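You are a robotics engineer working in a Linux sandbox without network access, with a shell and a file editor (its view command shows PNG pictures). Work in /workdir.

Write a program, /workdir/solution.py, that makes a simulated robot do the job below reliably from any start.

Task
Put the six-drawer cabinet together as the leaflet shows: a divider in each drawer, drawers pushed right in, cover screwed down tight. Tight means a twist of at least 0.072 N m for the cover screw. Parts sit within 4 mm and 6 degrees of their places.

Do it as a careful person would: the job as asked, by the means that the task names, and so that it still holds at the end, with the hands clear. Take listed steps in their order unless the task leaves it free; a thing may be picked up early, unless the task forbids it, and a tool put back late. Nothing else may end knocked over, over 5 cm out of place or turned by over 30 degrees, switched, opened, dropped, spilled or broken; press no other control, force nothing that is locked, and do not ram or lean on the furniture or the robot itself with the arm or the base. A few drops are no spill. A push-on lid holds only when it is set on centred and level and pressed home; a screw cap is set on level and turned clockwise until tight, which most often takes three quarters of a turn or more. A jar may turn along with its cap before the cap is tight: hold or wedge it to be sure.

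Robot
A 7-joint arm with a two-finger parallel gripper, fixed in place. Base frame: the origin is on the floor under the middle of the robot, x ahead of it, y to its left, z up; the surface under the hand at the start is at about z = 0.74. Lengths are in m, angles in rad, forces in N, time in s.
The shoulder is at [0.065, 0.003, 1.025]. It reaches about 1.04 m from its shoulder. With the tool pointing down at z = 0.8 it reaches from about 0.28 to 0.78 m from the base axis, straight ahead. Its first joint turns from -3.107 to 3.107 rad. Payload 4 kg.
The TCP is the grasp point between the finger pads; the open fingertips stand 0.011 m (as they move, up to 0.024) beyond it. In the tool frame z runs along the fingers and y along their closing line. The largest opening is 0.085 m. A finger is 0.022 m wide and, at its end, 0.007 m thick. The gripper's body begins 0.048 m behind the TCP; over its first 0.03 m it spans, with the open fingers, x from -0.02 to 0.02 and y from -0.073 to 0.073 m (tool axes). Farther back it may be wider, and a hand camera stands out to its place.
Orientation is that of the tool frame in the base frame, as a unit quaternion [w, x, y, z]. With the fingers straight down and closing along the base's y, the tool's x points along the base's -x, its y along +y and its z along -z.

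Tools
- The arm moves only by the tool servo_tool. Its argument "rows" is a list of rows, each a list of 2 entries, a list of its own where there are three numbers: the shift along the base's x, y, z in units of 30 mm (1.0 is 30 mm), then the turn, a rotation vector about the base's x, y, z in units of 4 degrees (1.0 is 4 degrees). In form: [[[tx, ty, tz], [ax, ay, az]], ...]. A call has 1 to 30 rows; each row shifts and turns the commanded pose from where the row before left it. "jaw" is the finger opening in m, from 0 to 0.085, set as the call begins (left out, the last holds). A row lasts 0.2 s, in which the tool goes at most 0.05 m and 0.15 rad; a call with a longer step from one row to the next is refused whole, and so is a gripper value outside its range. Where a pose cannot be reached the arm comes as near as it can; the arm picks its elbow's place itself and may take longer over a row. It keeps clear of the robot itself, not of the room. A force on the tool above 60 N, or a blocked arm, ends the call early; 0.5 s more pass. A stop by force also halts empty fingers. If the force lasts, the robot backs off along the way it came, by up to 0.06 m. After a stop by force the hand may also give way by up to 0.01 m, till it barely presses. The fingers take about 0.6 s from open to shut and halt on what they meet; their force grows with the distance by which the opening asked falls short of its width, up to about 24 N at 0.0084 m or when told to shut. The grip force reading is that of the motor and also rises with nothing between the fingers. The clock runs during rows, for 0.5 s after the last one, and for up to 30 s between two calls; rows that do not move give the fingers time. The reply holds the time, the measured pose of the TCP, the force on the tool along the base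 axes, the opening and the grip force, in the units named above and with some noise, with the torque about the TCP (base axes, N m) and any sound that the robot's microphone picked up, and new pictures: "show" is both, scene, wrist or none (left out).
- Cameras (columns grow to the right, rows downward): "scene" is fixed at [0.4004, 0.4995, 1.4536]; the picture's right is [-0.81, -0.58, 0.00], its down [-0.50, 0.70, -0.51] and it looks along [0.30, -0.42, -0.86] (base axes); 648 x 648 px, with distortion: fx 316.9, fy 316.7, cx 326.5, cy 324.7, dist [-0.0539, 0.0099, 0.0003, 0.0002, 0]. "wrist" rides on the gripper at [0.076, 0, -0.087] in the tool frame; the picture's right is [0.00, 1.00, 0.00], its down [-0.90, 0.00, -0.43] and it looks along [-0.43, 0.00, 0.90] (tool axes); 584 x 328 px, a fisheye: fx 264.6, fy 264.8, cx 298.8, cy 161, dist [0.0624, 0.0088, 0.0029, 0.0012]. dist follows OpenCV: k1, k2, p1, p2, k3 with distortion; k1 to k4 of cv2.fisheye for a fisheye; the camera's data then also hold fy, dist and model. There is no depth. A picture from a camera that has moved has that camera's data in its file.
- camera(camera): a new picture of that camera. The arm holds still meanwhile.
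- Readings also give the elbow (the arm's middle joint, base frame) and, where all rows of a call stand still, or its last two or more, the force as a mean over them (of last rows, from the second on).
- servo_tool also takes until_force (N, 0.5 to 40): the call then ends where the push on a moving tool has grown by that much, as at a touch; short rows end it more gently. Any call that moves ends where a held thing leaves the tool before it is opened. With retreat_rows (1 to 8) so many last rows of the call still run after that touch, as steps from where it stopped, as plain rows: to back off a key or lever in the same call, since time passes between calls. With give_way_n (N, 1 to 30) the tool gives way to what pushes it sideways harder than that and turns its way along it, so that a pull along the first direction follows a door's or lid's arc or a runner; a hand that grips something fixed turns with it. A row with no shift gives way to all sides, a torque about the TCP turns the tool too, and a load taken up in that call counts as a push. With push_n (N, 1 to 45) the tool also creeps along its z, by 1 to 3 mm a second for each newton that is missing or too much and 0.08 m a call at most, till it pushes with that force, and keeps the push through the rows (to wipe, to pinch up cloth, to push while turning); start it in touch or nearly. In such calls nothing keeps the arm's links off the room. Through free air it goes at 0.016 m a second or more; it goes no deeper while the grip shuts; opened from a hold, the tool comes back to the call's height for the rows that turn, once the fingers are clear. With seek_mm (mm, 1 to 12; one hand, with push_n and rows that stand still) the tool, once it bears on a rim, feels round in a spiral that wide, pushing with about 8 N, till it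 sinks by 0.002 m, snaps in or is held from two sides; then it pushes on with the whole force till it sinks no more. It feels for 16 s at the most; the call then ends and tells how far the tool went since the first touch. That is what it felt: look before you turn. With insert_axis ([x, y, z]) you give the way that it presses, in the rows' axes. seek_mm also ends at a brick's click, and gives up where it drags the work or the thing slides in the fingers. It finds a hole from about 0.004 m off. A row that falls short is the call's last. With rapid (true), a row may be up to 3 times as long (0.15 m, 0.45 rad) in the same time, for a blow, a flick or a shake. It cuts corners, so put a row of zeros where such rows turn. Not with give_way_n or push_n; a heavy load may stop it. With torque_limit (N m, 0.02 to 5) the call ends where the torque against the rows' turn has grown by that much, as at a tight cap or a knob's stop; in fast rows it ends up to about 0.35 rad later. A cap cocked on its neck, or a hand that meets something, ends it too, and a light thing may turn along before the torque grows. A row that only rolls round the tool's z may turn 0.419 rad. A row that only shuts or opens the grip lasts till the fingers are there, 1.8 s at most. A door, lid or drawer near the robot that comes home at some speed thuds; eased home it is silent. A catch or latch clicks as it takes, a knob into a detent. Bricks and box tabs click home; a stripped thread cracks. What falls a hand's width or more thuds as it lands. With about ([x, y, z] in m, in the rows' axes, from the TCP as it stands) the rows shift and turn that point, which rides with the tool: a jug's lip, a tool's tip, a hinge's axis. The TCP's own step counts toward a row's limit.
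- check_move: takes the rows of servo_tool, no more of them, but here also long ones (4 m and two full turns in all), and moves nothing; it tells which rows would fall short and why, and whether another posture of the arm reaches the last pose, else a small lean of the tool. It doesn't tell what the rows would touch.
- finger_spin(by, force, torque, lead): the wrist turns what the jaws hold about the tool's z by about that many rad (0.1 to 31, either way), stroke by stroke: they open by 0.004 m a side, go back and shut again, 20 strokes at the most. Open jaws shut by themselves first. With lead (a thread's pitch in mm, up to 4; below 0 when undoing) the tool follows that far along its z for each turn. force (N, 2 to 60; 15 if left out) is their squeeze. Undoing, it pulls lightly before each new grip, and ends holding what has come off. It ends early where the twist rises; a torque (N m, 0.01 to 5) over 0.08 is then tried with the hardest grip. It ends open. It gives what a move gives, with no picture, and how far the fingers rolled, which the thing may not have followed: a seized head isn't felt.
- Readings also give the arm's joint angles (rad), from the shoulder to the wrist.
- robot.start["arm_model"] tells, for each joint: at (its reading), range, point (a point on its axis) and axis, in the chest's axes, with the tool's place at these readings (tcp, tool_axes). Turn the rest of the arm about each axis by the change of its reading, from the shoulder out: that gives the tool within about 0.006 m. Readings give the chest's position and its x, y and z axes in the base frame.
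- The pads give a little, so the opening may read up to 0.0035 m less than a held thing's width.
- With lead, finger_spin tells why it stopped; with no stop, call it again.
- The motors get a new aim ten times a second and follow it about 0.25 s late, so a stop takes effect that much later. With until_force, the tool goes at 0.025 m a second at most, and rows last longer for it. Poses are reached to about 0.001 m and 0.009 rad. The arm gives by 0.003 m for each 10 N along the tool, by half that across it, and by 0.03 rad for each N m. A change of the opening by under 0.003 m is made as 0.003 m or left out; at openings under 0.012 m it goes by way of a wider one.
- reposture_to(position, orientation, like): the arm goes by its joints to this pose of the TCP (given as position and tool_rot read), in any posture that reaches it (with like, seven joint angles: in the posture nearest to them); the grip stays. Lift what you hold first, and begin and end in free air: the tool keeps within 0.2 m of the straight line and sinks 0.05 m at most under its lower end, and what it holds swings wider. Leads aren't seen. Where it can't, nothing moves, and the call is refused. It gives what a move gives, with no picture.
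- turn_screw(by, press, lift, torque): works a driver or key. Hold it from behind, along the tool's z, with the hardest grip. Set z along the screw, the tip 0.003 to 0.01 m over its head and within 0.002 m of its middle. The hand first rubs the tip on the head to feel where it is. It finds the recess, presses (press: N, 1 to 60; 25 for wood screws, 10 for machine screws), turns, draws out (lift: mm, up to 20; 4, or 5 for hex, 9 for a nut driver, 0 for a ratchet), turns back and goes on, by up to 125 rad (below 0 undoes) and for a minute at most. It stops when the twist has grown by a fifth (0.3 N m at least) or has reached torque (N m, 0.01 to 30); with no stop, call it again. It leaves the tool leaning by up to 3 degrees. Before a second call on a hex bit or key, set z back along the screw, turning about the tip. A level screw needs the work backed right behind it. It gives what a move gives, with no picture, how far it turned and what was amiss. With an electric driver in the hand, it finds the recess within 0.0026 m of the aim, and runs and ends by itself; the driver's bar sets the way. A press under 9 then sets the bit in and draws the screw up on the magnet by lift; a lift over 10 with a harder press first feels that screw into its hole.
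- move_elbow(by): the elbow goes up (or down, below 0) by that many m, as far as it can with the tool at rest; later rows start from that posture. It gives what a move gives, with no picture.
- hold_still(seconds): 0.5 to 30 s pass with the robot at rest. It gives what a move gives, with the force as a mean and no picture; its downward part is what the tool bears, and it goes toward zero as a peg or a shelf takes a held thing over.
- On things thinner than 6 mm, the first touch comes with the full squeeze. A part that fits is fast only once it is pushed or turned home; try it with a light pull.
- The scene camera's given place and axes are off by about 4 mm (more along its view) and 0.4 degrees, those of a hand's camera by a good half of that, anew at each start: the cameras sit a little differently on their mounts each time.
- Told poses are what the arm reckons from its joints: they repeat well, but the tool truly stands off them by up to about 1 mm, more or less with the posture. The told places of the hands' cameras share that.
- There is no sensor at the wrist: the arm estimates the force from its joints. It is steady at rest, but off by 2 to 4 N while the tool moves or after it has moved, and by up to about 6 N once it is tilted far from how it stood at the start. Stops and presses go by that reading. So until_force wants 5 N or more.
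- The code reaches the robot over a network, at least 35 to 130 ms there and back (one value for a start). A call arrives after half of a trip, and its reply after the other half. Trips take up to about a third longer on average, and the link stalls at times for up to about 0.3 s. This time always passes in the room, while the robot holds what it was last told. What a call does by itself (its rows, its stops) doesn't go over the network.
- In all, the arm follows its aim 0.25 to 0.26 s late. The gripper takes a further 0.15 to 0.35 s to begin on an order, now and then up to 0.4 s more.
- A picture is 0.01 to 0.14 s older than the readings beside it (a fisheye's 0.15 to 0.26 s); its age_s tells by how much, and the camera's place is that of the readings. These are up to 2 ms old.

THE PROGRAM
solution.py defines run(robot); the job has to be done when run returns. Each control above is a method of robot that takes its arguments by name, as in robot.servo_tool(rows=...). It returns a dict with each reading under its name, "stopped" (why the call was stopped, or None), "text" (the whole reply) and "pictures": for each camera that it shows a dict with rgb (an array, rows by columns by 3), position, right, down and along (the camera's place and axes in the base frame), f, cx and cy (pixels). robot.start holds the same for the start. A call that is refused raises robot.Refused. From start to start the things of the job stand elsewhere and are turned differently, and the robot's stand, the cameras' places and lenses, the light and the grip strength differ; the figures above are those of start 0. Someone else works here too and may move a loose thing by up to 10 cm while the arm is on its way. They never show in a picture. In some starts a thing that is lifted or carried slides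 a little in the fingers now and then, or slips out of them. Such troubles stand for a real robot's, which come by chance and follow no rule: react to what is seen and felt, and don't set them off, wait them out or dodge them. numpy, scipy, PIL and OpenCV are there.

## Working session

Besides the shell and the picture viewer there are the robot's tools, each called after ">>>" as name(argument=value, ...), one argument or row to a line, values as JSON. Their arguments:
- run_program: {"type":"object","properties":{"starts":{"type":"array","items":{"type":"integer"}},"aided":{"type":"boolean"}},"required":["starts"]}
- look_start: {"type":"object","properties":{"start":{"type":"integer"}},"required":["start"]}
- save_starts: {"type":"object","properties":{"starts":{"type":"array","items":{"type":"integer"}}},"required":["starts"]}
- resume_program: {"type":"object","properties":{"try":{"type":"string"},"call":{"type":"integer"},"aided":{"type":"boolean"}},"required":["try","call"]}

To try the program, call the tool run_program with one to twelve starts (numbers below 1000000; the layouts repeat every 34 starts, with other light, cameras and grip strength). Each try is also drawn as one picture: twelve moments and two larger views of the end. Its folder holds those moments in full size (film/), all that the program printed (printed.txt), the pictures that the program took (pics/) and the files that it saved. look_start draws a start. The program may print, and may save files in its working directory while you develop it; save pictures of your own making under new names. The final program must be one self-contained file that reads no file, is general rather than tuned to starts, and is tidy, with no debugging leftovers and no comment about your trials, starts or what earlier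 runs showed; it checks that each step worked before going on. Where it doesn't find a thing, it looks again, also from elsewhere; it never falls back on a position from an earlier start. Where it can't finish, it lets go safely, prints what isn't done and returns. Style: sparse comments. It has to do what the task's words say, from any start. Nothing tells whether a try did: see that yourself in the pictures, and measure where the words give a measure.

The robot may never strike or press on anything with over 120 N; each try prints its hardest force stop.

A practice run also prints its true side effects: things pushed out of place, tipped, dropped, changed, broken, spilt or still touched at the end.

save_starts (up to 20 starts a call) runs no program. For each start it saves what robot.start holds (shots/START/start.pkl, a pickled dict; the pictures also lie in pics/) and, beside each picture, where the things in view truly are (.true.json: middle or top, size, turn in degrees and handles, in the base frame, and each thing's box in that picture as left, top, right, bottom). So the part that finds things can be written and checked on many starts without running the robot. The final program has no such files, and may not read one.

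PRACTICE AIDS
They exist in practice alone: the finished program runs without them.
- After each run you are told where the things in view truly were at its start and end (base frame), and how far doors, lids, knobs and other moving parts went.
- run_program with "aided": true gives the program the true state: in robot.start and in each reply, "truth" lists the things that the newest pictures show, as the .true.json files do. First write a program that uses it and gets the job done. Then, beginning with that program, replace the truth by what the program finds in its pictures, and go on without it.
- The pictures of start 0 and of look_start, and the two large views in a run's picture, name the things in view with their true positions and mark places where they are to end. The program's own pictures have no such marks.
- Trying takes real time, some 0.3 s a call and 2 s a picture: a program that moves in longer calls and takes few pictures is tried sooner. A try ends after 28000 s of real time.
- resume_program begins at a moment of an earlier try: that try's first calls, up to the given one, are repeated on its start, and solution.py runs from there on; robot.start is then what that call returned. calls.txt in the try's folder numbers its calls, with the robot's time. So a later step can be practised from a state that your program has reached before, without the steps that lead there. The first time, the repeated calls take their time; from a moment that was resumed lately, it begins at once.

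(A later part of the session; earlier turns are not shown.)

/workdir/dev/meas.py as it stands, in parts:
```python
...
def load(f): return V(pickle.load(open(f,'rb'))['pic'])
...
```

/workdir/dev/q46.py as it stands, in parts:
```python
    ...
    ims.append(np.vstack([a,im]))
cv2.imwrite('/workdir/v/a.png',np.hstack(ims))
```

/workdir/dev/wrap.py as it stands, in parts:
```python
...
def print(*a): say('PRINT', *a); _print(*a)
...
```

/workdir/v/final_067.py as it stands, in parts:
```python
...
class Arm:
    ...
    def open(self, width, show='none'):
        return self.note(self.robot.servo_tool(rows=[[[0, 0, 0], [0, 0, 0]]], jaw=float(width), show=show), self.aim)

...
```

>>> run_program(
  starts=[65,67,68,69,70,71,72,73,74,75,76,77],
)

```text
start 65: the program ran to its end; ended at 2291 s after 663 calls; force stops 0; side effects: none; picture: runs/067_start65/film.png
truly, at the start (base frame, m): cabinet frame middle [0.722, 0.024, 0.786], turned -85.0 degrees; cabinet back panel middle [0.599, -0.176, 0.78], turned -90.0 degrees; cabinet shelf middle [0.715, -0.193, 0.758], turned -102.0 degrees; blue plastic drawer middle [0.497, 0.297, 0.756], turned -86.0 degrees; white divider middle [0.529, 0.178, 0.758], turned -82.0 degrees; blue plastic drawer middle [0.489, 0.52, 0.756], turned 11.0 degrees; white divider middle [0.562, 0.182, 0.758], turned -82.0 degrees; blue plastic drawer middle [0.744, 0.398, 0.756], turned -96.0 degrees; white divider middle [0.596, 0.187, 0.758], turned -82.0 degrees; yellow plastic drawer middle [0.531, 0.392, 0.756], turned -108.0 degrees; white divider middle [0.63, 0.192, 0.758], turned -82.0 degrees; yellow plastic drawer middle [0.637, 0.303, 0.756], turned -90.0 degrees; white divider middle [0.663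, 0.197, 0.758], turned -82.0 degrees; yellow plastic drawer middle [0.766, 0.534, 0.756], turned -145.0 degrees; white divider middle [0.697, 0.202, 0.758], turned -82.0 degrees; cabinet cover middle [0.493, -0.204, 0.762], turned -96.0 degrees
truly, at the end (base frame, m): cabinet frame middle [0.687, 0.025, 0.786], turned -85.0 degrees; blue plastic drawer middle [0.681, 0.025, 0.772], turned -85.0 degrees; blue plastic drawer middle [0.676, 0.081, 0.772], turned -85.0 degrees; blue plastic drawer middle [0.685, -0.031, 0.772], turned -85.0 degrees; yellow plastic drawer middle [0.681, 0.025, 0.81], turned -85.0 degrees; yellow plastic drawer middle [0.676, 0.081, 0.81], turned -85.0 degrees; yellow plastic drawer middle [0.686, -0.032, 0.81], turned -85.0 degrees; cabinet cover middle [0.687, 0.025, 0.848], turned -85.0 degrees; cover screw middle [0.679, 0.119, 0.827], turned -43.0 degrees; cover screw middle [0.695, -0.068, 0.827], turned -160.0 degrees; slotted divider block middle [0.633, 0.19, 0.747], turned -83.0 degrees; leaflet middle [0.928, -0.068, 0.873], turned -96.0 degrees; slotted panel block middle [0.603, -0.178, 0.75], turned -90.0 degrees
The cabinet is assembled.

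start 67: the program ran to its end; ended at 1725 s after 581 calls; force stops 0; side effects: none; picture: runs/067_start67/film.png
truly, at the start (base frame, m): cabinet frame middle [0.504, -0.044, 0.786], turned 1.0 degrees; cabinet back panel middle [0.619, -0.23, 0.78], turned -84.0 degrees; cabinet shelf middle [0.745, -0.021, 0.758], turned 70.0 degrees; blue plastic drawer middle [0.481, 0.259, 0.756], turned -96.0 degrees; white divider middle [0.484, 0.146, 0.758], turned -87.0 degrees; blue plastic drawer middle [0.556, 0.508, 0.756], turned -27.0 degrees; white divider middle [0.518, 0.148, 0.758], turned -87.0 degrees; blue plastic drawer middle [0.648, 0.339, 0.756], turned -92.0 degrees; white divider middle [0.552, 0.15, 0.758], turned -87.0 degrees; yellow plastic drawer middle [0.507, 0.374, 0.756], turned -86.0 degrees; white divider middle [0.586, 0.152, 0.758], turned -87.0 degrees; yellow plastic drawer middle [0.62, 0.258, 0.756], turned -83.0 degrees; white divider middle [0.62, 0.154, 0.758], turned -87.0 degrees; yellow plastic drawer middle [0.724, 0.453, 0.756], turned -149.0 degrees; white divider middle [0.654, 0.156, 0.758], turned -87.0 degrees; cabinet cover middle [0.497, -0.245, 0.762], turned -87.0 degrees
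truly, at the end (base frame, m): cabinet frame middle [0.503, -0.044, 0.786], turned 1.0 degrees; cabinet shelf middle [0.504, -0.047, 0.808], turned 1.0 degrees; blue plastic drawer middle [0.56, -0.05, 0.772], turned 1.0 degrees; blue plastic drawer middle [0.447, -0.053, 0.772], turned 1.0 degrees; blue plastic drawer middle [0.505, -0.051, 0.772], turned 1.0 degrees; yellow plastic drawer middle [0.504, -0.051, 0.81], turned 2.0 degrees; yellow plastic drawer middle [0.448, -0.052, 0.81], turned 2.0 degrees; yellow plastic drawer middle [0.561, -0.05, 0.81], turned 2.0 degrees; cabinet cover middle [0.504, -0.045, 0.848], turned 1.0 degrees; cover screw middle [0.409, -0.047, 0.827], turned -1.0 degrees; cover screw middle [0.597, -0.042, 0.827], turned -107.0 degrees; slotted divider block middle [0.59, 0.153, 0.747], turned -87.0 degrees; slotted panel block middle [0.619, -0.23, 0.75], turned -84.0 degrees
The cabinet is assembled.

start 68: the program ran to its end; ended at 2495 s after 761 calls; force stops 0; side effects: none; picture: runs/067_start68/film.png
truly, at the start (base frame, m): cabinet frame middle [0.574, 0.001, 0.786], turned -119.0 degrees; cabinet back panel middle [0.552, -0.225, 0.78], turned -92.0 degrees; cabinet shelf middle [0.642, -0.222, 0.758], turned -89.0 degrees; blue plastic drawer middle [0.432, 0.274, 0.756], turned -82.0 degrees; white divider middle [0.46, 0.172, 0.758], turned -86.0 degrees; blue plastic drawer middle [0.498, 0.493, 0.756], turned 124.0 degrees; white divider middle [0.494, 0.175, 0.758], turned -86.0 degrees; blue plastic drawer middle [0.632, 0.348, 0.756], turned -98.0 degrees; white divider middle [0.528, 0.177, 0.758], turned -86.0 degrees; yellow plastic drawer middle [0.455, 0.377, 0.756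], turned -81.0 degrees; white divider middle [0.562, 0.18, 0.758], turned -86.0 degrees; yellow plastic drawer middle [0.601, 0.269, 0.756], turned -88.0 degrees; white divider middle [0.596, 0.182, 0.758], turned -86.0 degrees; yellow plastic drawer middle [0.667, 0.522, 0.756], turned 130.0 degrees; white divider middle [0.63, 0.184, 0.758], turned -86.0 degrees; cabinet cover middle [0.439, -0.235, 0.762], turned -90.0 degrees
truly, at the end (base frame, m): cabinet frame middle [0.574, 0.001, 0.786], turned -119.0 degrees; cabinet shelf middle [0.573, 0.002, 0.808], turned -119.0 degrees; blue plastic drawer middle [0.595, 0.053, 0.772], turned -119.0 degrees; blue plastic drawer middle [0.541, -0.046, 0.772], turned -119.0 degrees; blue plastic drawer middle [0.568, 0.004, 0.772], turned -119.0 degrees; yellow plastic drawer middle [0.569, 0.005, 0.81], turned -119.0 degrees; yellow plastic drawer middle [0.596, 0.055, 0.81], turned -119.0 degrees; yellow plastic drawer middle [0.541, -0.045, 0.81], turned -119.0 degrees; cabinet cover middle [0.574, 0.002, 0.848], turned 61.0 degrees; cover screw middle [0.529, -0.082, 0.827], turned -146.0 degrees; cover screw middle [0.619, 0.083, 0.827], turned -84.0 degrees; slotted divider block middle [0.566, 0.18, 0.747], turned -86.0 degrees; slotted panel block middle [0.553, -0.225, 0.75], turned -93.0 degrees; leaflet middle [0.847, -0.073, 0.873], turned -96.0 degrees
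The cabinet is assembled.

start 69: the program ran to its end; ended at 5876 s after 1683 calls; force stops 0; side effects: none; picture: runs/067_start69/film.png
truly, at the start (base frame, m): cabinet frame middle [0.571, -0.048, 0.786], turned 87.0 degrees; cabinet back panel middle [0.5, -0.283, 0.78], turned -92.0 degrees; cabinet shelf middle [0.632, -0.304, 0.758], turned -58.0 degrees; blue plastic drawer middle [0.42, 0.225, 0.756], turned -84.0 degrees; white divider middle [0.378, 0.138, 0.758], turned -92.0 degrees; blue plastic drawer middle [0.418, 0.411, 0.756], turned -57.0 degrees; white divider middle [0.412, 0.137, 0.758], turned -92.0 degrees; blue plastic drawer middle [0.572, 0.297, 0.756], turned -96.0 degrees; white divider middle [0.446, 0.136, 0.758], turned -92.0 degrees; yellow plastic drawer middle [0.403, 0.301, 0.756], turned -92.0 degrees; white divider middle [0.48, 0.135, 0.758], turned -92.0 degrees; yellow plastic drawer middle [0.569, 0.218, 0.756], turned -90.0 degrees; white divider middle [0.514, 0.134, 0.758], turned -92.0 degrees; yellow plastic drawer middle [0.597, 0.446, 0.756], turned 100.0 degrees; white divider middle [0.548, 0.133, 0.758], turned -92.0 degrees; cabinet cover middle [0.377, -0.164, 0.762], turned -107.0 degrees
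truly, at the end (base frame, m): cabinet frame middle [0.443, -0.055, 0.786], turned 75.0 degrees; cabinet back panel middle [0.393, -0.042, 0.791], turned -105.0 degrees; white divider middle [0.69, -0.01, 0.757], turned 87.0 degrees; yellow plastic drawer middle [0.45, -0.058, 0.81], turned 74.0 degrees; yellow plastic drawer middle [0.434, -0.113, 0.81], turned 75.0 degrees; yellow plastic drawer middle [0.697, -0.01, 0.756], turned 87.0 degrees; cabinet cover middle [0.443, -0.055, 0.848], turned -105.0 degrees; cover screw middle [0.418, -0.145, 0.827], turned -52.0 degrees; cover screw middle [0.677, 0.027, 0.743], turned 65.0 degrees; slotted divider block middle [0.483, 0.135, 0.747], turned -92.0 degrees; slotted panel block middle [0.5, -0.283, 0.75], turned -92.0 degrees
Not done: screwing the cover down and the steps after it; the arm was stopped: it fell short.

start 70: the program ran to its end; ended at 1688 s after 583 calls; force stops 0; side effects: none; picture: runs/067_start70/film.png
truly, at the start (base frame, m): cabinet frame middle [0.597, 0.009, 0.786], turned -152.0 degrees; cabinet back panel middle [0.536, -0.246, 0.78], turned -91.0 degrees; cabinet shelf middle [0.646, -0.247, 0.758], turned -85.0 degrees; blue plastic drawer middle [0.438, 0.269, 0.756], turned 105.0 degrees; white divider middle [0.425, 0.173, 0.758], turned -88.0 degrees; blue plastic drawer middle [0.441, 0.497, 0.756], turned 170.0 degrees; white divider middle [0.459, 0.175, 0.758], turned -88.0 degrees; blue plastic drawer middle [0.704, 0.366, 0.756], turned -91.0 degrees; white divider middle [0.493, 0.176, 0.758], turned -88.0 degrees; yellow plastic drawer middle [0.487, 0.358, 0.756], turned -82.0 degrees; white divider middle [0.527, 0.178, 0.758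], turned -88.0 degrees; yellow plastic drawer middle [0.697, 0.28, 0.756], turned -92.0 degrees; white divider middle [0.561, 0.179, 0.758], turned -88.0 degrees; yellow plastic drawer middle [0.617, 0.483, 0.756], turned -70.0 degrees; white divider middle [0.595, 0.18, 0.758], turned -88.0 degrees; cabinet cover middle [0.432, -0.259, 0.762], turned -86.0 degrees
truly, at the end (base frame, m): cabinet frame middle [0.598, 0.008, 0.786], turned -152.0 degrees; cabinet shelf middle [0.598, 0.01, 0.808], turned -152.0 degrees; blue plastic drawer middle [0.646, 0.041, 0.772], turned -152.0 degrees; blue plastic drawer middle [0.545, -0.013, 0.772], turned -152.0 degrees; blue plastic drawer middle [0.595, 0.014, 0.772], turned -152.0 degrees; yellow plastic drawer middle [0.645, 0.041, 0.81], turned -152.0 degrees; yellow plastic drawer middle [0.596, 0.014, 0.81], turned -152.0 degrees; yellow plastic drawer middle [0.545, -0.013, 0.81], turned -152.0 degrees; cabinet cover middle [0.599, 0.008, 0.848], turned 28.0 degrees; cover screw middle [0.515, -0.036, 0.827], turned -17.0 degrees; cover screw middle [0.681, 0.052, 0.827], turned -61.0 degrees; slotted divider block middle [0.53, 0.178, 0.747], turned -88.0 degrees; slotted panel block middle [0.536, -0.246, 0.75], turned -91.0 degrees; leaflet middle [0.894, 0.044, 0.873], turned -96.0 degrees
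The cabinet is assembled.

start 71: the program ran to its end; ended at 2120 s after 623 calls; force stops 0; side effects: none; picture: runs/067_start71/film.png
truly, at the start (base frame, m): cabinet frame middle [0.633, -0.05, 0.786], turned -139.0 degrees; cabinet back panel middle [0.647, -0.285, 0.78], turned -90.0 degrees; cabinet shelf middle [0.78, -0.269, 0.758], turned -5.0 degrees; blue plastic drawer middle [0.538, 0.228, 0.756], turned -89.0 degrees; white divider middle [0.511, 0.125, 0.758], turned -87.0 degrees; blue plastic drawer middle [0.576, 0.427, 0.756], turned 164.0 degrees; white divider middle [0.545, 0.127, 0.758], turned -87.0 degrees; blue plastic drawer middle [0.816, 0.307, 0.756], turned -98.0 degrees; white divider middle [0.579, 0.129, 0.758], turned -87.0 degrees; yellow plastic drawer middle [0.571, 0.305, 0.756], turned -84.0 degrees; white divider middle [0.613, 0.131, 0.758], turned -87.0 degrees; yellow plastic drawer middle [0.738, 0.216, 0.756], turned -93.0 degrees; white divider middle [0.647, 0.133, 0.758], turned -87.0 degrees; yellow plastic drawer middle [0.765, 0.465, 0.756], turned 108.0 degrees; white divider middle [0.681, 0.135, 0.758], turned -87.0 degrees; cabinet cover middle [0.551, -0.284, 0.762], turned -89.0 degrees
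truly, at the end (base frame, m): cabinet frame middle [0.633, -0.051, 0.786], turned -139.0 degrees; cabinet shelf middle [0.631, -0.049, 0.808], turned 41.0 degrees; blue plastic drawer middle [0.671, -0.008, 0.772], turned -139.0 degrees; blue plastic drawer middle [0.629, -0.045, 0.772], turned -139.0 degrees; blue plastic drawer middle [0.586, -0.082, 0.772], turned -139.0 degrees; yellow plastic drawer middle [0.629, -0.045, 0.81], turned -139.0 degrees; yellow plastic drawer middle [0.671, -0.009, 0.81], turned -138.0 degrees; yellow plastic drawer middle [0.585, -0.083, 0.81], turned -139.0 degrees; cabinet cover middle [0.632, -0.051, 0.848], turned 41.0 degrees; cover screw middle [0.562, -0.113, 0.827], turned -14.0 degrees; cover screw middle [0.704, 0.011, 0.827], turned -107.0 degrees; slotted divider block middle [0.615, 0.131, 0.747], turned -87.0 degrees; slotted panel block middle [0.646, -0.285, 0.75], turned -90.0 degrees; leaflet middle [0.989, -0.025, 0.873], turned -90.0 degrees
The cabinet is assembled.

start 72: the program ran to its end; ended at 1857 s after 549 calls; force stops 0; side effects: none; picture: runs/067_start72/film.png
truly, at the start (base frame, m): cabinet frame middle [0.607, 0.076, 0.786], turned -2.0 degrees; cabinet back panel middle [0.518, -0.134, 0.78], turned -96.0 degrees; cabinet shelf middle [0.654, -0.126, 0.758], turned -104.0 degrees; blue plastic drawer middle [0.392, 0.374, 0.756], turned -88.0 degrees; white divider middle [0.355, 0.199, 0.758], turned -65.0 degrees; blue plastic drawer middle [0.414, 0.612, 0.756], turned 118.0 degrees; white divider middle [0.385, 0.214, 0.758], turned -65.0 degrees; blue plastic drawer middle [0.561, 0.442, 0.756], turned -87.0 degrees; white divider middle [0.416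, 0.228, 0.758], turned -65.0 degrees; yellow plastic drawer middle [0.37, 0.458, 0.756], turned -95.0 degrees; white divider middle [0.447, 0.243, 0.758], turned -65.0 degrees; yellow plastic drawer middle [0.651, 0.251, 0.756], turned -83.0 degrees; white divider middle [0.478, 0.257, 0.758], turned -65.0 degrees; yellow plastic drawer middle [0.632, 0.569, 0.756], turned -72.0 degrees; white divider middle [0.508, 0.272, 0.758], turned -65.0 degrees; cabinet cover middle [0.393, -0.103, 0.762], turned -84.0 degrees
truly, at the end (base frame, m): cabinet frame middle [0.607, 0.075, 0.786], turned -3.0 degrees; cabinet shelf middle [0.608, 0.073, 0.808], turned -3.0 degrees; blue plastic drawer middle [0.607, 0.069, 0.772], turned -3.0 degrees; blue plastic drawer middle [0.664, 0.066, 0.772], turned -3.0 degrees; blue plastic drawer middle [0.55, 0.071, 0.772], turned -3.0 degrees; yellow plastic drawer middle [0.608, 0.069, 0.81], turned -3.0 degrees; yellow plastic drawer middle [0.551, 0.071, 0.81], turned -3.0 degrees; yellow plastic drawer middle [0.665, 0.066, 0.81], turned -3.0 degrees; cabinet cover middle [0.606, 0.076, 0.848], turned -3.0 degrees; cover screw middle [0.513, 0.08, 0.827], turned 18.0 degrees; cover screw middle [0.701, 0.071, 0.827], turned -38.0 degrees; leaflet middle [0.842, 0.144, 0.873], turned -90.0 degrees; slotted panel block middle [0.518, -0.134, 0.75], turned -96.0 degrees; slotted divider block middle [0.45, 0.244, 0.747], turned -65.0 degrees
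The cabinet is assembled.

start 73: the program ran to its end; ended at 2347 s after 810 calls; force stops 0; side effects: none; picture: runs/067_start73/film.png
truly, at the start (base frame, m): cabinet frame middle [0.517, 0.082, 0.786], turned -58.0 degrees; cabinet back panel middle [0.736, -0.024, 0.78], turned -52.0 degrees; cabinet shelf middle [0.783, 0.105, 0.758], turned -31.0 degrees; blue plastic drawer middle [0.316, 0.272, 0.756], turned -39.0 degrees; white divider middle [0.402, 0.207, 0.758], turned -43.0 degrees; blue plastic drawer middle [0.182, 0.434, 0.756], turned -21.0 degrees; white divider middle [0.425, 0.232, 0.758], turned -43.0 degrees; blue plastic drawer middle [0.395, 0.485, 0.756], turned -39.0 degrees; white divider middle [0.448, 0.257, 0.758], turned -43.0 degrees; yellow plastic drawer middle [0.285, 0.347, 0.756], turned -44.0 degrees; white divider middle [0.471, 0.282, 0.758], turned -43.0 degrees; yellow plastic drawer middle [0.428, 0.374, 0.756], turned -60.0 degrees; white divider middle [0.494, 0.307, 0.758], turned -43.0 degrees; yellow plastic drawer middle [0.306, 0.587, 0.756], turned -80.0 degrees; white divider middle [0.517, 0.332, 0.758], turned -43.0 degrees; cabinet cover middle [0.662, -0.104, 0.762], turned -50.0 degrees
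truly, at the end (base frame, m): cabinet frame middle [0.516, 0.081, 0.786], turned -57.0 degrees; cabinet back panel middle [0.56, 0.11, 0.791], turned 123.0 degrees; cabinet cover middle [0.516, 0.081, 0.848], turned -57.0 degrees; cover screw middle [0.567, 0.002, 0.827], turned -17.0 degrees; cover screw middle [0.465, 0.16, 0.827], turned -81.0 degrees; slotted divider block middle [0.473, 0.285, 0.747], turned -43.0 degrees; slotted panel block middle [0.736, -0.024, 0.75], turned -52.0 degrees
The cabinet is assembled.

start 74: the program ran to its end; ended at 1730 s after 545 calls; force stops 0; side effects: none; picture: runs/067_start74/film.png
truly, at the start (base frame, m): cabinet frame middle [0.632, 0.012, 0.786], turned -10.0 degrees; cabinet back panel middle [0.601, -0.246, 0.78], turned -87.0 degrees; cabinet shelf middle [0.733, -0.202, 0.758], turned -72.0 degrees; blue plastic drawer middle [0.5, 0.267, 0.756], turned -84.0 degrees; white divider middle [0.466, 0.186, 0.758], turned -90.0 degrees; blue plastic drawer middle [0.491, 0.503, 0.756], turned 115.0 degrees; white divider middle [0.5, 0.186, 0.758], turned -90.0 degrees; blue plastic drawer middle [0.652, 0.348, 0.756], turned -91.0 degrees; white divider middle [0.534, 0.186, 0.758], turned -90.0 degrees; yellow plastic drawer middle [0.501, 0.383, 0.756], turned -77.0 degrees; white divider middle [0.568, 0.186, 0.758], turned -90.0 degrees; yellow plastic drawer middle [0.731, 0.273, 0.756], turned -88.0 degrees; white divider middle [0.602, 0.186, 0.758], turned -90.0 degrees; yellow plastic drawer middle [0.736, 0.477, 0.756], turned -167.0 degrees; white divider middle [0.636, 0.186, 0.758], turned -90.0 degrees; cabinet cover middle [0.487, -0.245, 0.762], turned -91.0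 degrees
truly, at the end (base frame, m): cabinet frame middle [0.633, 0.011, 0.786], turned -10.0 degrees; cabinet back panel middle [0.642, 0.062, 0.791], turned -10.0 degrees; cabinet cover middle [0.633, 0.012, 0.848], turned -10.0 degrees; cover screw middle [0.54, 0.027, 0.827], turned 14.0 degrees; cover screw middle [0.725, -0.004, 0.827], turned -95.0 degrees; slotted divider block middle [0.571, 0.186, 0.747], turned -90.0 degrees; slotted panel block middle [0.601, -0.246, 0.75], turned -87.0 degrees; leaflet middle [0.955, 0.056, 0.873], turned -96.0 degrees
The cabinet is assembled.

start 75: the program ran to its end; ended at 1940 s after 587 calls; force stops 0; side effects: none; picture: runs/067_start75/film.png
truly, at the start (base frame, m): cabinet frame middle [0.557, -0.12, 0.786], turned 9.0 degrees; cabinet back panel middle [0.529, -0.376, 0.78], turned -87.0 degrees; cabinet shelf middle [0.655, -0.374, 0.758], turned -88.0 degrees; blue plastic drawer middle [0.47, 0.171, 0.756], turned -87.0 degrees; white divider middle [0.419, 0.037, 0.758], turned -75.0 degrees; blue plastic drawer middle [0.428, 0.407, 0.756], turned -46.0 degrees; white divider middle [0.451, 0.046, 0.758], turned -75.0 degrees; blue plastic drawer middle [0.622, 0.256, 0.756], turned -99.0 degrees; white divider middle [0.484, 0.055, 0.758], turned -75.0 degrees; yellow plastic drawer middle [0.471, 0.287, 0.756], turned -79.0 degrees; white divider middle [0.517, 0.064, 0.758], turned -75.0 degrees; yellow plastic drawer middle [0.619, 0.168, 0.756], turned -90.0 degrees; white divider middle [0.55, 0.073, 0.758], turned -75.0 degrees; yellow plastic drawer middle [0.666, 0.395, 0.756], turned -115.0 degrees; white divider middle [0.583, 0.082, 0.758], turned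 -75.0 degrees; cabinet cover middle [0.429, -0.309, 0.762], turned -88.0 degrees
truly, at the end (base frame, m): cabinet frame middle [0.557, -0.12, 0.786], turned 9.0 degrees; cabinet shelf middle [0.558, -0.122, 0.808], turned -171.0 degrees; blue plastic drawer middle [0.615, -0.118, 0.772], turned 9.0 degrees; blue plastic drawer middle [0.503, -0.136, 0.772], turned 9.0 degrees; blue plastic drawer middle [0.559, -0.127, 0.772], turned 9.0 degrees; yellow plastic drawer middle [0.559, -0.127, 0.81], turned 9.0 degrees; yellow plastic drawer middle [0.503, -0.135, 0.81], turned 9.0 degrees; yellow plastic drawer middle [0.616, -0.118, 0.81], turned 9.0 degrees; cabinet cover middle [0.558, -0.12, 0.848], turned 9.0 degrees; cover screw middle [0.65, -0.106, 0.827], turned -80.0 degrees; cover screw middle [0.464, -0.134, 0.827], turned -4.0 degrees; slotted divider block middle [0.519, 0.065, 0.747], turned -75.0 degrees; slotted panel block middle [0.53, -0.376, 0.75], turned -87.0 degrees; leaflet middle [0.851, -0.203, 0.873], turned -83.0 degrees
The cabinet is assembled.

start 76: the program ran to its end; ended at 1595 s after 494 calls; force stops 0; side effects: none; picture: runs/067_start76/film.png
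truly, at the start (base frame, m): cabinet frame middle [0.572, 0.062, 0.786], turned 103.0 degrees; cabinet back panel middle [0.613, -0.172, 0.78], turned -80.0 degrees; cabinet shelf middle [0.752, -0.039, 0.758], turned 69.0 degrees; blue plastic drawer middle [0.517, 0.321, 0.756], turned -89.0 degrees; white divider middle [0.486, 0.236, 0.758], turned -93.0 degrees; blue plastic drawer middle [0.478, 0.487, 0.756], turned -101.0 degrees; white divider middle [0.52, 0.234, 0.758], turned -93.0 degrees; blue plastic drawer middle [0.64, 0.405, 0.756], turned -89.0 degrees; white divider middle [0.554, 0.232, 0.758], turned -93.0 degrees; yellow plastic drawer middle [0.509, 0.401, 0.756], turned -90.0 degrees; white divider middle [0.588, 0.23, 0.758], turned -93.0 degrees; yellow plastic drawer middle [0.686, 0.326, 0.756], turned -84.0 degrees; white divider middle [0.622, 0.228, 0.758], turned -93.0 degrees; yellow plastic drawer middle [0.621, 0.513, 0.756], turned -73.0 degrees; white divider middle [0.656, 0.227, 0.758], turned -93.0 degrees; cabinet cover middle [0.487, -0.202, 0.762], turned -82.0 degrees
truly, at the end (base frame, m): cabinet frame middle [0.572, 0.061, 0.786], turned 103.0 degrees; cabinet back panel middle [0.521, 0.05, 0.791], turned -77.0 degrees; cabinet cover middle [0.572, 0.061, 0.848], turned -77.0 degrees; cover screw middle [0.551, 0.153, 0.827], turned 19.0 degrees; cover screw middle [0.594, -0.03, 0.827], turned -120.0 degrees; slotted divider block middle [0.591, 0.23, 0.747], turned -94.0 degrees; slotted panel block middle [0.614, -0.172, 0.75], turned -80.0 degrees; leaflet middle [0.954, 0.053, 0.873], turned -89.0 degrees
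The cabinet is assembled.

start 77: the program ran to its end; ended at 6577 s after 1987 calls; force stops 0; side effects: none; picture: runs/067_start77/film.png
truly, at the start (base frame, m): cabinet frame middle [0.586, 0.078, 0.786], turned -26.0 degrees; cabinet back panel middle [0.608, -0.224, 0.78], turned -80.0 degrees; cabinet shelf middle [0.78, -0.186, 0.758], turned -100.0 degrees; blue plastic drawer middle [0.485, 0.326, 0.756], turned -93.0 degrees; white divider middle [0.486, 0.229, 0.758], turned -90.0 degrees; blue plastic drawer middle [0.501, 0.571, 0.756], turned -156.0 degrees; white divider middle [0.52, 0.229, 0.758], turned -90.0 degrees; blue plastic drawer middle [0.654, 0.405, 0.756], turned -76.0 degrees; white divider middle [0.554, 0.229, 0.758], turned -90.0 degrees; yellow plastic drawer middle [0.472, 0.43, 0.756], turned -105.0 degrees; white divider middle [0.588, 0.23, 0.758], turned -90.0 degrees; yellow plastic drawer middle [0.692, 0.316, 0.756], turned -93.0 degrees; white divider middle [0.622, 0.23, 0.758], turned -90.0 degrees; yellow plastic drawer middle [0.709, 0.558, 0.756], turned -35.0 degrees; white divider middle [0.656, 0.23, 0.758], turned -90.0 degrees; cabinet cover middle [0.476, -0.144, 0.762], turned -89.0 degrees
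truly, at the end (base frame, m): cabinet frame middle [0.625, 0.064, 0.786], turned -26.0 degrees; cabinet back panel middle [0.647, 0.111, 0.791], turned -26.0 degrees; blue plastic drawer middle [0.596, 0.003, 0.772], turned -25.0 degrees; blue plastic drawer middle [0.654, -0.006, 0.772], turned -26.0 degrees; blue plastic drawer middle [0.544, 0.023, 0.771], turned -23.0 degrees; yellow plastic drawer middle [0.491, -0.124, 0.756], turned -26.0 degrees; white divider middle [0.44, -0.096, 0.757], turned 154.0 degrees; yellow plastic drawer middle [0.438, -0.102, 0.756], turned -26.0 degrees; white divider middle [0.493, -0.118, 0.758], turned 154.0 degrees; cabinet cover middle [0.625, 0.065, 0.848], turned -26.0 degrees; cover screw middle [0.54, 0.105, 0.827], turned -38.0 degrees; cover screw middle [0.709, 0.024, 0.827], turned -88.0 degrees; slotted divider block middle [0.591, 0.221, 0.747], turned -90.0 degrees; slotted panel block middle [0.609, -0.224, 0.75], turned -80.0 degrees; leaflet middle [0.943, 0.14, 0.873], turned -89.0 degrees
Not done: pushing the drawers right in and the steps after it; the frame is not where it was.
```

```bash
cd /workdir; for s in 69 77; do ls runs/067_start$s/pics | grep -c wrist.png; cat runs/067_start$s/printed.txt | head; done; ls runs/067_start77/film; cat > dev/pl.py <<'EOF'
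# pl.py run : picture numbers with camera places (compact)
import glob,json,re,sys
n=lambda p:int(re.findall(r'(\d+)_wrist',p)[0])
P=sorted(glob.glob('/workdir/runs/%s/pics/*_wrist.json'%sys.argv[1]),key=n)
a,b=(int(x) for x in sys.argv[2:4])
print(' '.join('%d(%.0f,%.0f,%.0f)'%(n(p),*[100*x for x in json.load(open(p))['position']]) for p in P if a<=n(p)<=b))
EOF
grep -n "finger_spin" runs/067_start77/calls.txt | tr '\n' ';'; echo; grep -n "finger_spin" runs/067_start69/calls.txt | tr '\n' ';'
```

```text
1013
Not done: screwing the cover down and the steps after it; the arm was stopped: it fell short.
1071
Not done: pushing the drawers right in and the steps after it; the frame is not where it was.
00_0s.png
01_112s.png
02_287s.png
03_584s.png
04_1001s.png
05_1624s.png
06_2218s.png
07_3378s.png
08_3946s.png
09_4611s.png
10_5673s.png
11_6577s.png
439:439 1123.2 s finger_spin;448:448 1211.6 s finger_spin;456:456 1309.2 s finger_spin;465:465 1370.1 s finger_spin;1186:1186 4288.8 s finger_spin;1200:1200 4376.4 s finger_spin;1208:1208 4465.5 s finger_spin;1222:1222 4531.7 s finger_spin;1233:1233 4591.8 s finger_spin;
424:424 990.0 s finger_spin;440:440 1083.4 s finger_spin;457:457 1183.6 s finger_spin;475:475 1254.2 s finger_spin;490:490 1320.3 s finger_spin;
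```

View /workdir/runs/067_start77/film.png

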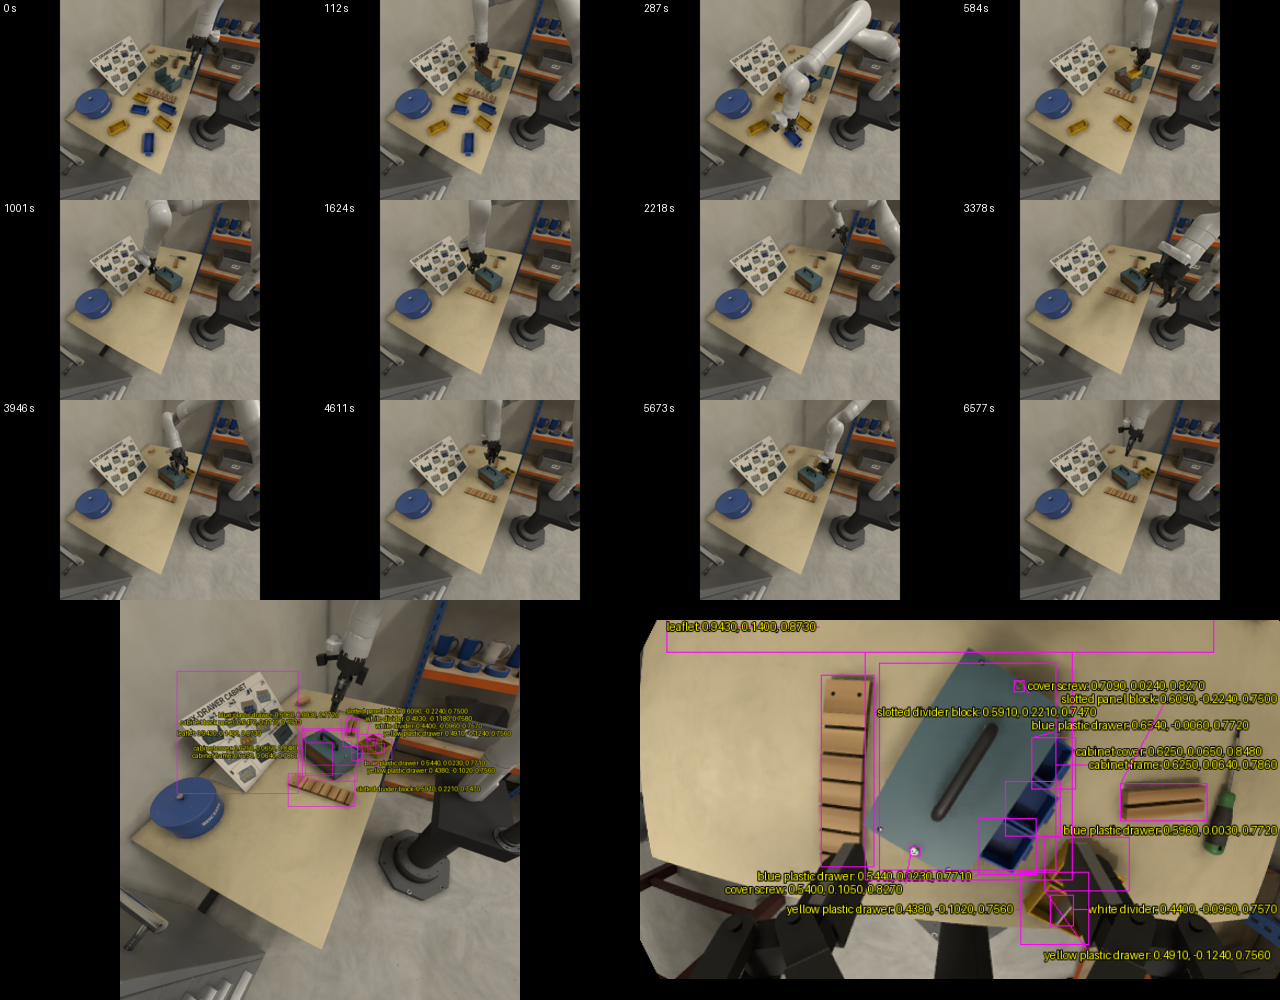

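View /workdir/runs/067_start69/film.png

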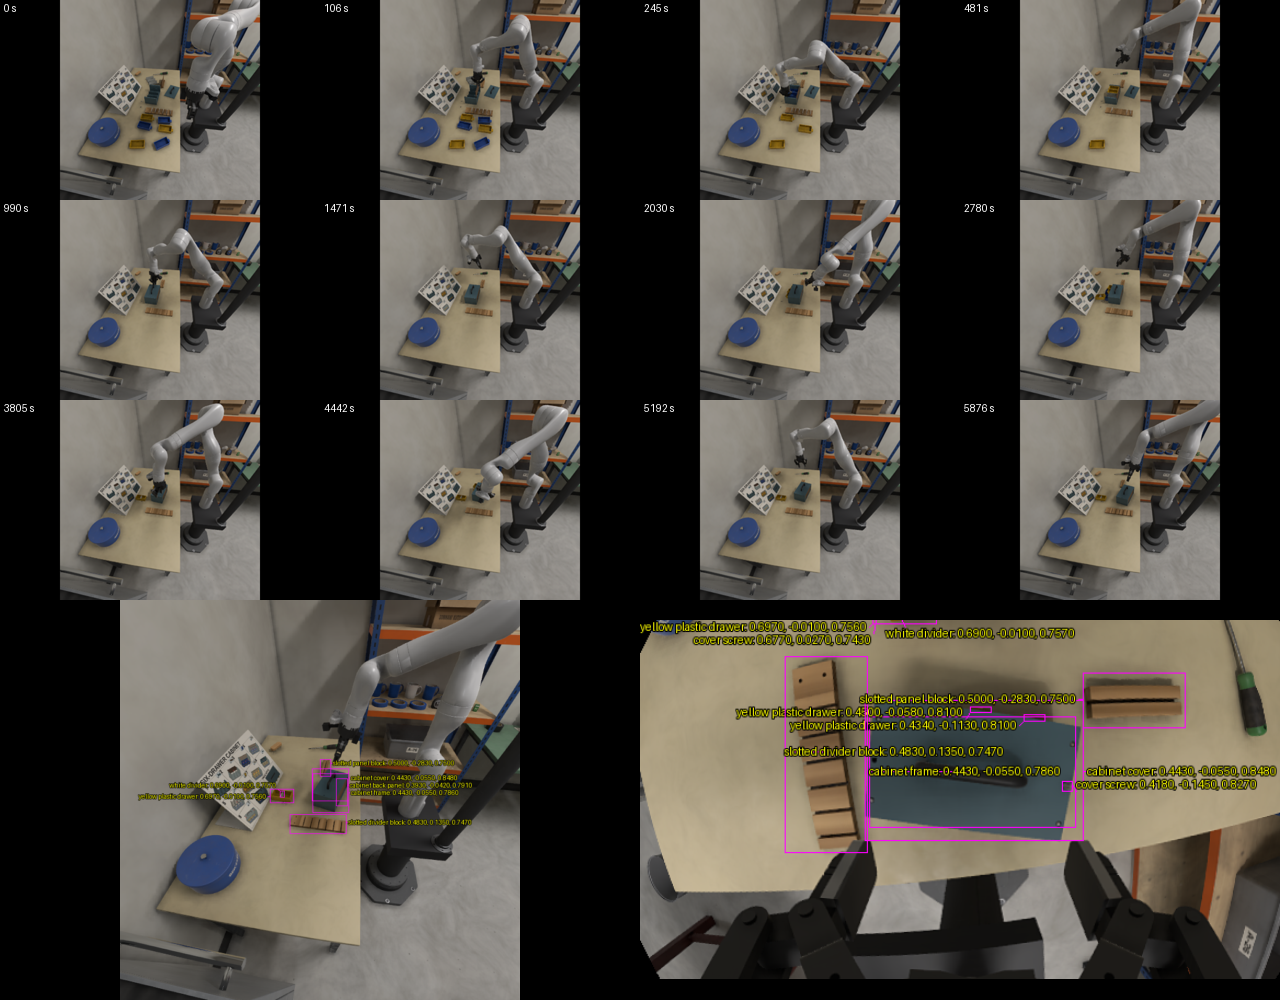

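```bash
cd /workdir; cat runs/067_start69/pics/$(ls runs/067_start69/pics | grep wrist.json | sed -n 200p) | head -c 600; echo; cat > dev/low.py <<'EOF'
# low.py run first : pictures taken with the camera low (<1.0), with tool tip place
import glob,json,re,sys,numpy as np
n=lambda p:int(re.findall(r'(\d+)_wrist',p)[0])
P=sorted(glob.glob('/workdir/runs/%s/pics/*_wrist.json'%sys.argv[1]),key=n)
out=[];last=0;k=0
for p in P:
    if not int(sys.argv[2])<=n(p)<=int(sys.argv[3]): continue
    j=json.load(open(p)); A=np.stack([j['right'],j['down'],j['along']],1); M=np.array([[0,-0.9026,-0.43048],[1,0,0],[0,-0.43048,0.9026]]); R=A@M.T
    t=np.array(j['position'])-R@[0.0756,0,-0.0868]
    if t[2]<float(sys.argv[4]): out.append('%s%d(%.0f,%.0f,%.0f)'%('+%d '%k if k else '',n(p),t[0]*1e3,t[1]*1e3,t[2]*1e3-740)); k=0
    else: k+=1
print(' '.join(out))
EOF
python dev/low.py 067_start69 540 1250 0.83; echo; python dev/low.py 067_start77 500 1350 0.83
```

```text
{"position": [0.4778, 0.2114, 0.923], "right": [0.9995, -0.0288, 0.0014], "down": [-0.0265, -0.9015, 0.432], "along": [-0.0112, -0.4318, -0.9019], "f": 264.6, "cx": 298.8, "cy": 161.0, "fy": 264.8, "dist": [0.0624, 0.0088, 0.0029, 0.0012], "model": "fisheye", "age_s": 0.184}
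+12 559(635,-480,71) 561(616,-452,60) +2 567(551,-215,59) 569(547,-247,71) 570(533,-232,71) 571(489,-234,59) 572(601,193,59) 574(609,166,71) 576(553,-314,59) 579(536,-336,71) +24 614(604,149,58) 616(610,123,70) +1 620(789,-408,70) 622(428,203,74) 624(439,178,85) 627(554,-267,59) 629(546,-299,70) 630(602,177,59) 632(608,151,71) +22 662(635,-480,71) 664(616,-453,60) 665(637,-463,79) +13 686(775,-430,70) 688(395,198,73) 690(407,173,85) 692(533,-244,70) 693(490,-244,59) 695(555,-285,59) 697(539,-309,70) +2 704(581,137,59) 706(591,83,71) +44 769(649,43,59) +1 773(772,-432,70) 775(782,-417,69) 777(635,-480,70) 779(617,-453,58) 780(634,-474,78) 782(645,-476,30) 789(646,-477,27) +23 819(629,-446,58) 821(631,-473,70) 823(796,-391,70) +1 828(480,-318,59) 829(498,-358,71) 831(554,-247,58) 833(546,-279,70) +2 838(372,158,86) 840(384,134,74) +22 870(653,-82,74) +22 898(628,-446,58) 900(631,-472,70) 903(465,204,74) 905(474,178,85) 907(597,178,74) 909(604,151,85) 911(568,137,58) 913(579,82,70) 915(540,-465,58) 917(540,-493,69) 919(497,204,74) 921(507,179,85) +22 949(382,157,85) 951(395,132,75) 953(363,155,75) 955(373,130,85) 957(548,-223,59) 959(542,-256,70) 960(629,-446,58) 962(631,-472,70) 964(602,-453,58) 966(604,-481,70) 968(772,-431,70) 970(782,-415,69) +32 1020(575,-457,58) 1022(575,-484,69) 1024(428,192,74) 1026(438,167,86) 1028(461,180,75) 1030(471,154,86) 1032(395,187,74) 1034(406,162,86) +22 1062(620,-111,73) +22 1091(549,-235,57) 1093(542,-267,69) +2 1098(531,205,75) 1100(541,179,86) 1102(465,158,74) 1104(472,133,85) 1106(395,163,75) 1108(405,137,85) 1110(433,159,74) 1113(442,134,85) +22 1141(556,-297,58) 1143(541,-319,69) 1145(570,-191,70) 1147(551,-217,58) 1149(576,142,74) 1151(583,114,86) 1153(521,137,58) 1154(543,99,69) 1156(528,-248,69) 1158(495,-248,58) 1159(362,170,74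) 1162(372,146,85) +30 1204(467,142,57) 1205(489,105,69) +3 1211(583,-205,57) 1214(430,171,73) 1216(440,146,85) 1218(502,156,74) 1220(509,132,85) +22 1248(643,-123,57) 1250(628,-177,69)

+16 537(402,-403,70) +1 539(699,-338,58) 541(731,-345,70) +1 546(792,201,70) 547(780,202,76) 549(800,195,31) 553(804,196,28) 555(739,370,77) 559(719,376,77) 560(739,298,45) 562(742,342,22) 567(741,348,21) +34 612(636,-122,60) 614(617,-150,72) +2 621(666,-245,60) 623(653,-269,71) 624(700,-342,60) 626(731,-349,72) +1 630(667,-48,60) +31 672(402,-374,70) +1 675(821,-341,71) 677(827,-325,71) 679(650,-167,60) 681(641,-193,70) 683(843,-288,70) 686(849,-272,71) 688(687,225,60) 690(737,199,71) 692(645,-147,60) 694(637,-173,71) +31 735(640,-135,60) 737(622,-161,71) 740(402,-402,71) +1 743(656,-187,60) 745(645,-213,71) 747(463,228,60) 749(467,196,71) 751(660,-207,60) 753(649,-232,71) +41 810(699,-342,60) 812(732,-349,70) 814(689,226,59) 816(688,193,71) 818(534,291,74) 820(546,266,86) 822(463,289,74) 824(477,266,86) 826(497,290,74) 828(510,265,86) +31 869(719,65,58) +1 874(657,-318,58) 876(643,-342,70) 878(466,231,74) 880(478,206,86) 882(630,-76,70) 884(657,-95,58) 886(402,-371,70) +1 889(614,229,74) 891(624,203,86) +33 936(595,-305,70) 937(596,-261,59) +2 943(831,-316,70) 945(838,-300,71) 947(717,211,70) 948(687,241,59) 949(454,232,75) 951(467,206,86) +33 998(674,95,59) +1 1000(665,-232,59) 1002(653,-257,70) +4 1009(699,-342,59) 1011(732,-348,70) 1013(464,262,75) 1015(478,237,86) +31 1056(640,-134,59) 1058(632,-161,71) 1060(500,279,75) 1062(513,253,86) 1064(622,-302,71) 1067(599,-280,59) 1068(401,-375,71) +1 1071(677,98,60) +1 1073(643,233,75) 1075(651,207,86) +31 1114(621,-24,70) 1117(611,-55,58) 1118(401,-399,70) +1 1121(839,-291,70) 1123(844,-275,70) 1125(605,241,74) 1127(615,216,86) 1129(680,218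,74) 1131(703,205,85) 1133(568,264,74) 1135(578,239,85) +33 1184(712,57,59) +1 1186(677,-318,58) 1188(684,-344,70) 1190(688,230,74) 1192(696,204,86) 1194(663,230,74) 1196(672,203,86) 1198(527,252,74) 1200(538,227,86) +1 1204(540,214,44) 1208(540,215,38) 1210(655,315,73) 1214(655,315,77) 1215(611,361,45) 1218(644,330,22) 1226(646,326,21)
```

```bash
cd /workdir; python dev/low.py 067_start69 700 770 0.96; echo; python dev/low.py 067_start77 750 870 0.96; cat > dev/pn.py <<'EOF'
# pn.py run cols scale n... : chosen wrist pictures -> v/a.png
import cv2,numpy as np,json,sys
c,s=int(sys.argv[2]),float(sys.argv[3]); ims=[]
for k in sys.argv[4:]:
    run,k=(k.split(':') if ':' in k else (sys.argv[1],k))
    p='/workdir/runs/%s/pics/%03d_wrist.png'%(run,int(k)); im=cv2.resize(cv2.imread(p),None,fx=s,fy=s,interpolation=cv2.INTER_AREA if s<1 else cv2.INTER_CUBIC)
    cv2.putText(im,k,(5,20),0,0.6,(0,255,255),2); ims.append(im)
while len(ims)%c: ims.append(0*ims[0])
cv2.imwrite('/workdir/v/a.png',np.vstack([np.hstack(ims[i:i+c]) for i in range(0,len(ims),c)]))
EOF
```

```text
700(660,9,141) 702(674,69,96) 704(581,137,59) 706(591,83,71) 708(572,-56,191) 714(432,-57,190) +10 727(419,-23,150) 730(403,-1,139) +10 743(730,56,196) 744(827,105,203) 745(825,115,203) 746(719,136,196) 748(578,169,100) 750(582,160,103) +10 763(518,-97,196) 765(545,-60,203) 766(547,-51,203) 767(528,-7,196) 769(649,43,59)

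751(660,-207,60) 753(649,-232,71) 755(673,-65,121) 756(649,33,139) 757(594,76,190) 762(553,-19,190) +10 777(561,-6,197) 778(581,35,204) 779(579,45,203) 780(554,84,196) 781(490,81,137) 782(490,81,137) 783(490,81,137) 784(491,80,137) 785(490,81,137) 787(482,122,137) 788(488,81,156) 789(488,77,157) 790(492,77,156) 792(685,257,100) 794(671,233,104) +10 808(683,51,139) 809(686,-58,120) 810(699,-342,60) 812(732,-349,70) 814(689,226,59) 816(688,193,71) 818(534,291,74) 820(546,266,86) 822(463,289,74) 824(477,266,86) 826(497,290,74) 828(510,265,86) +10 843(490,81,138) 844(489,81,138) 845(491,82,138) 846(490,81,138) 847(491,81,138) 849(481,123,138) 850(488,81,157) 851(488,78,157) 852(491,78,156) 854(685,258,100) 856(671,234,105) +10 869(719,65,58)
```

```bash
cd /workdir; python dev/pn.py 067_start69 3 0.9 708 714 727 730 746 769 067_start77:757 067_start77:762 067_start77:778 067_start77:780 067_start77:808 067_start77:869; sed -n 708,716p runs/067_start69/calls.txt
```

```text
708 2172.2 s servo_tool
709 2178.7 s servo_tool
710 2183.1 s servo_tool
711 2190.5 s servo_tool
712 2196.1 s servo_tool
713 2202.7 s servo_tool
714 2208.9 s servo_tool
715 2216.2 s servo_tool
716 2222.8 s servo_tool
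```

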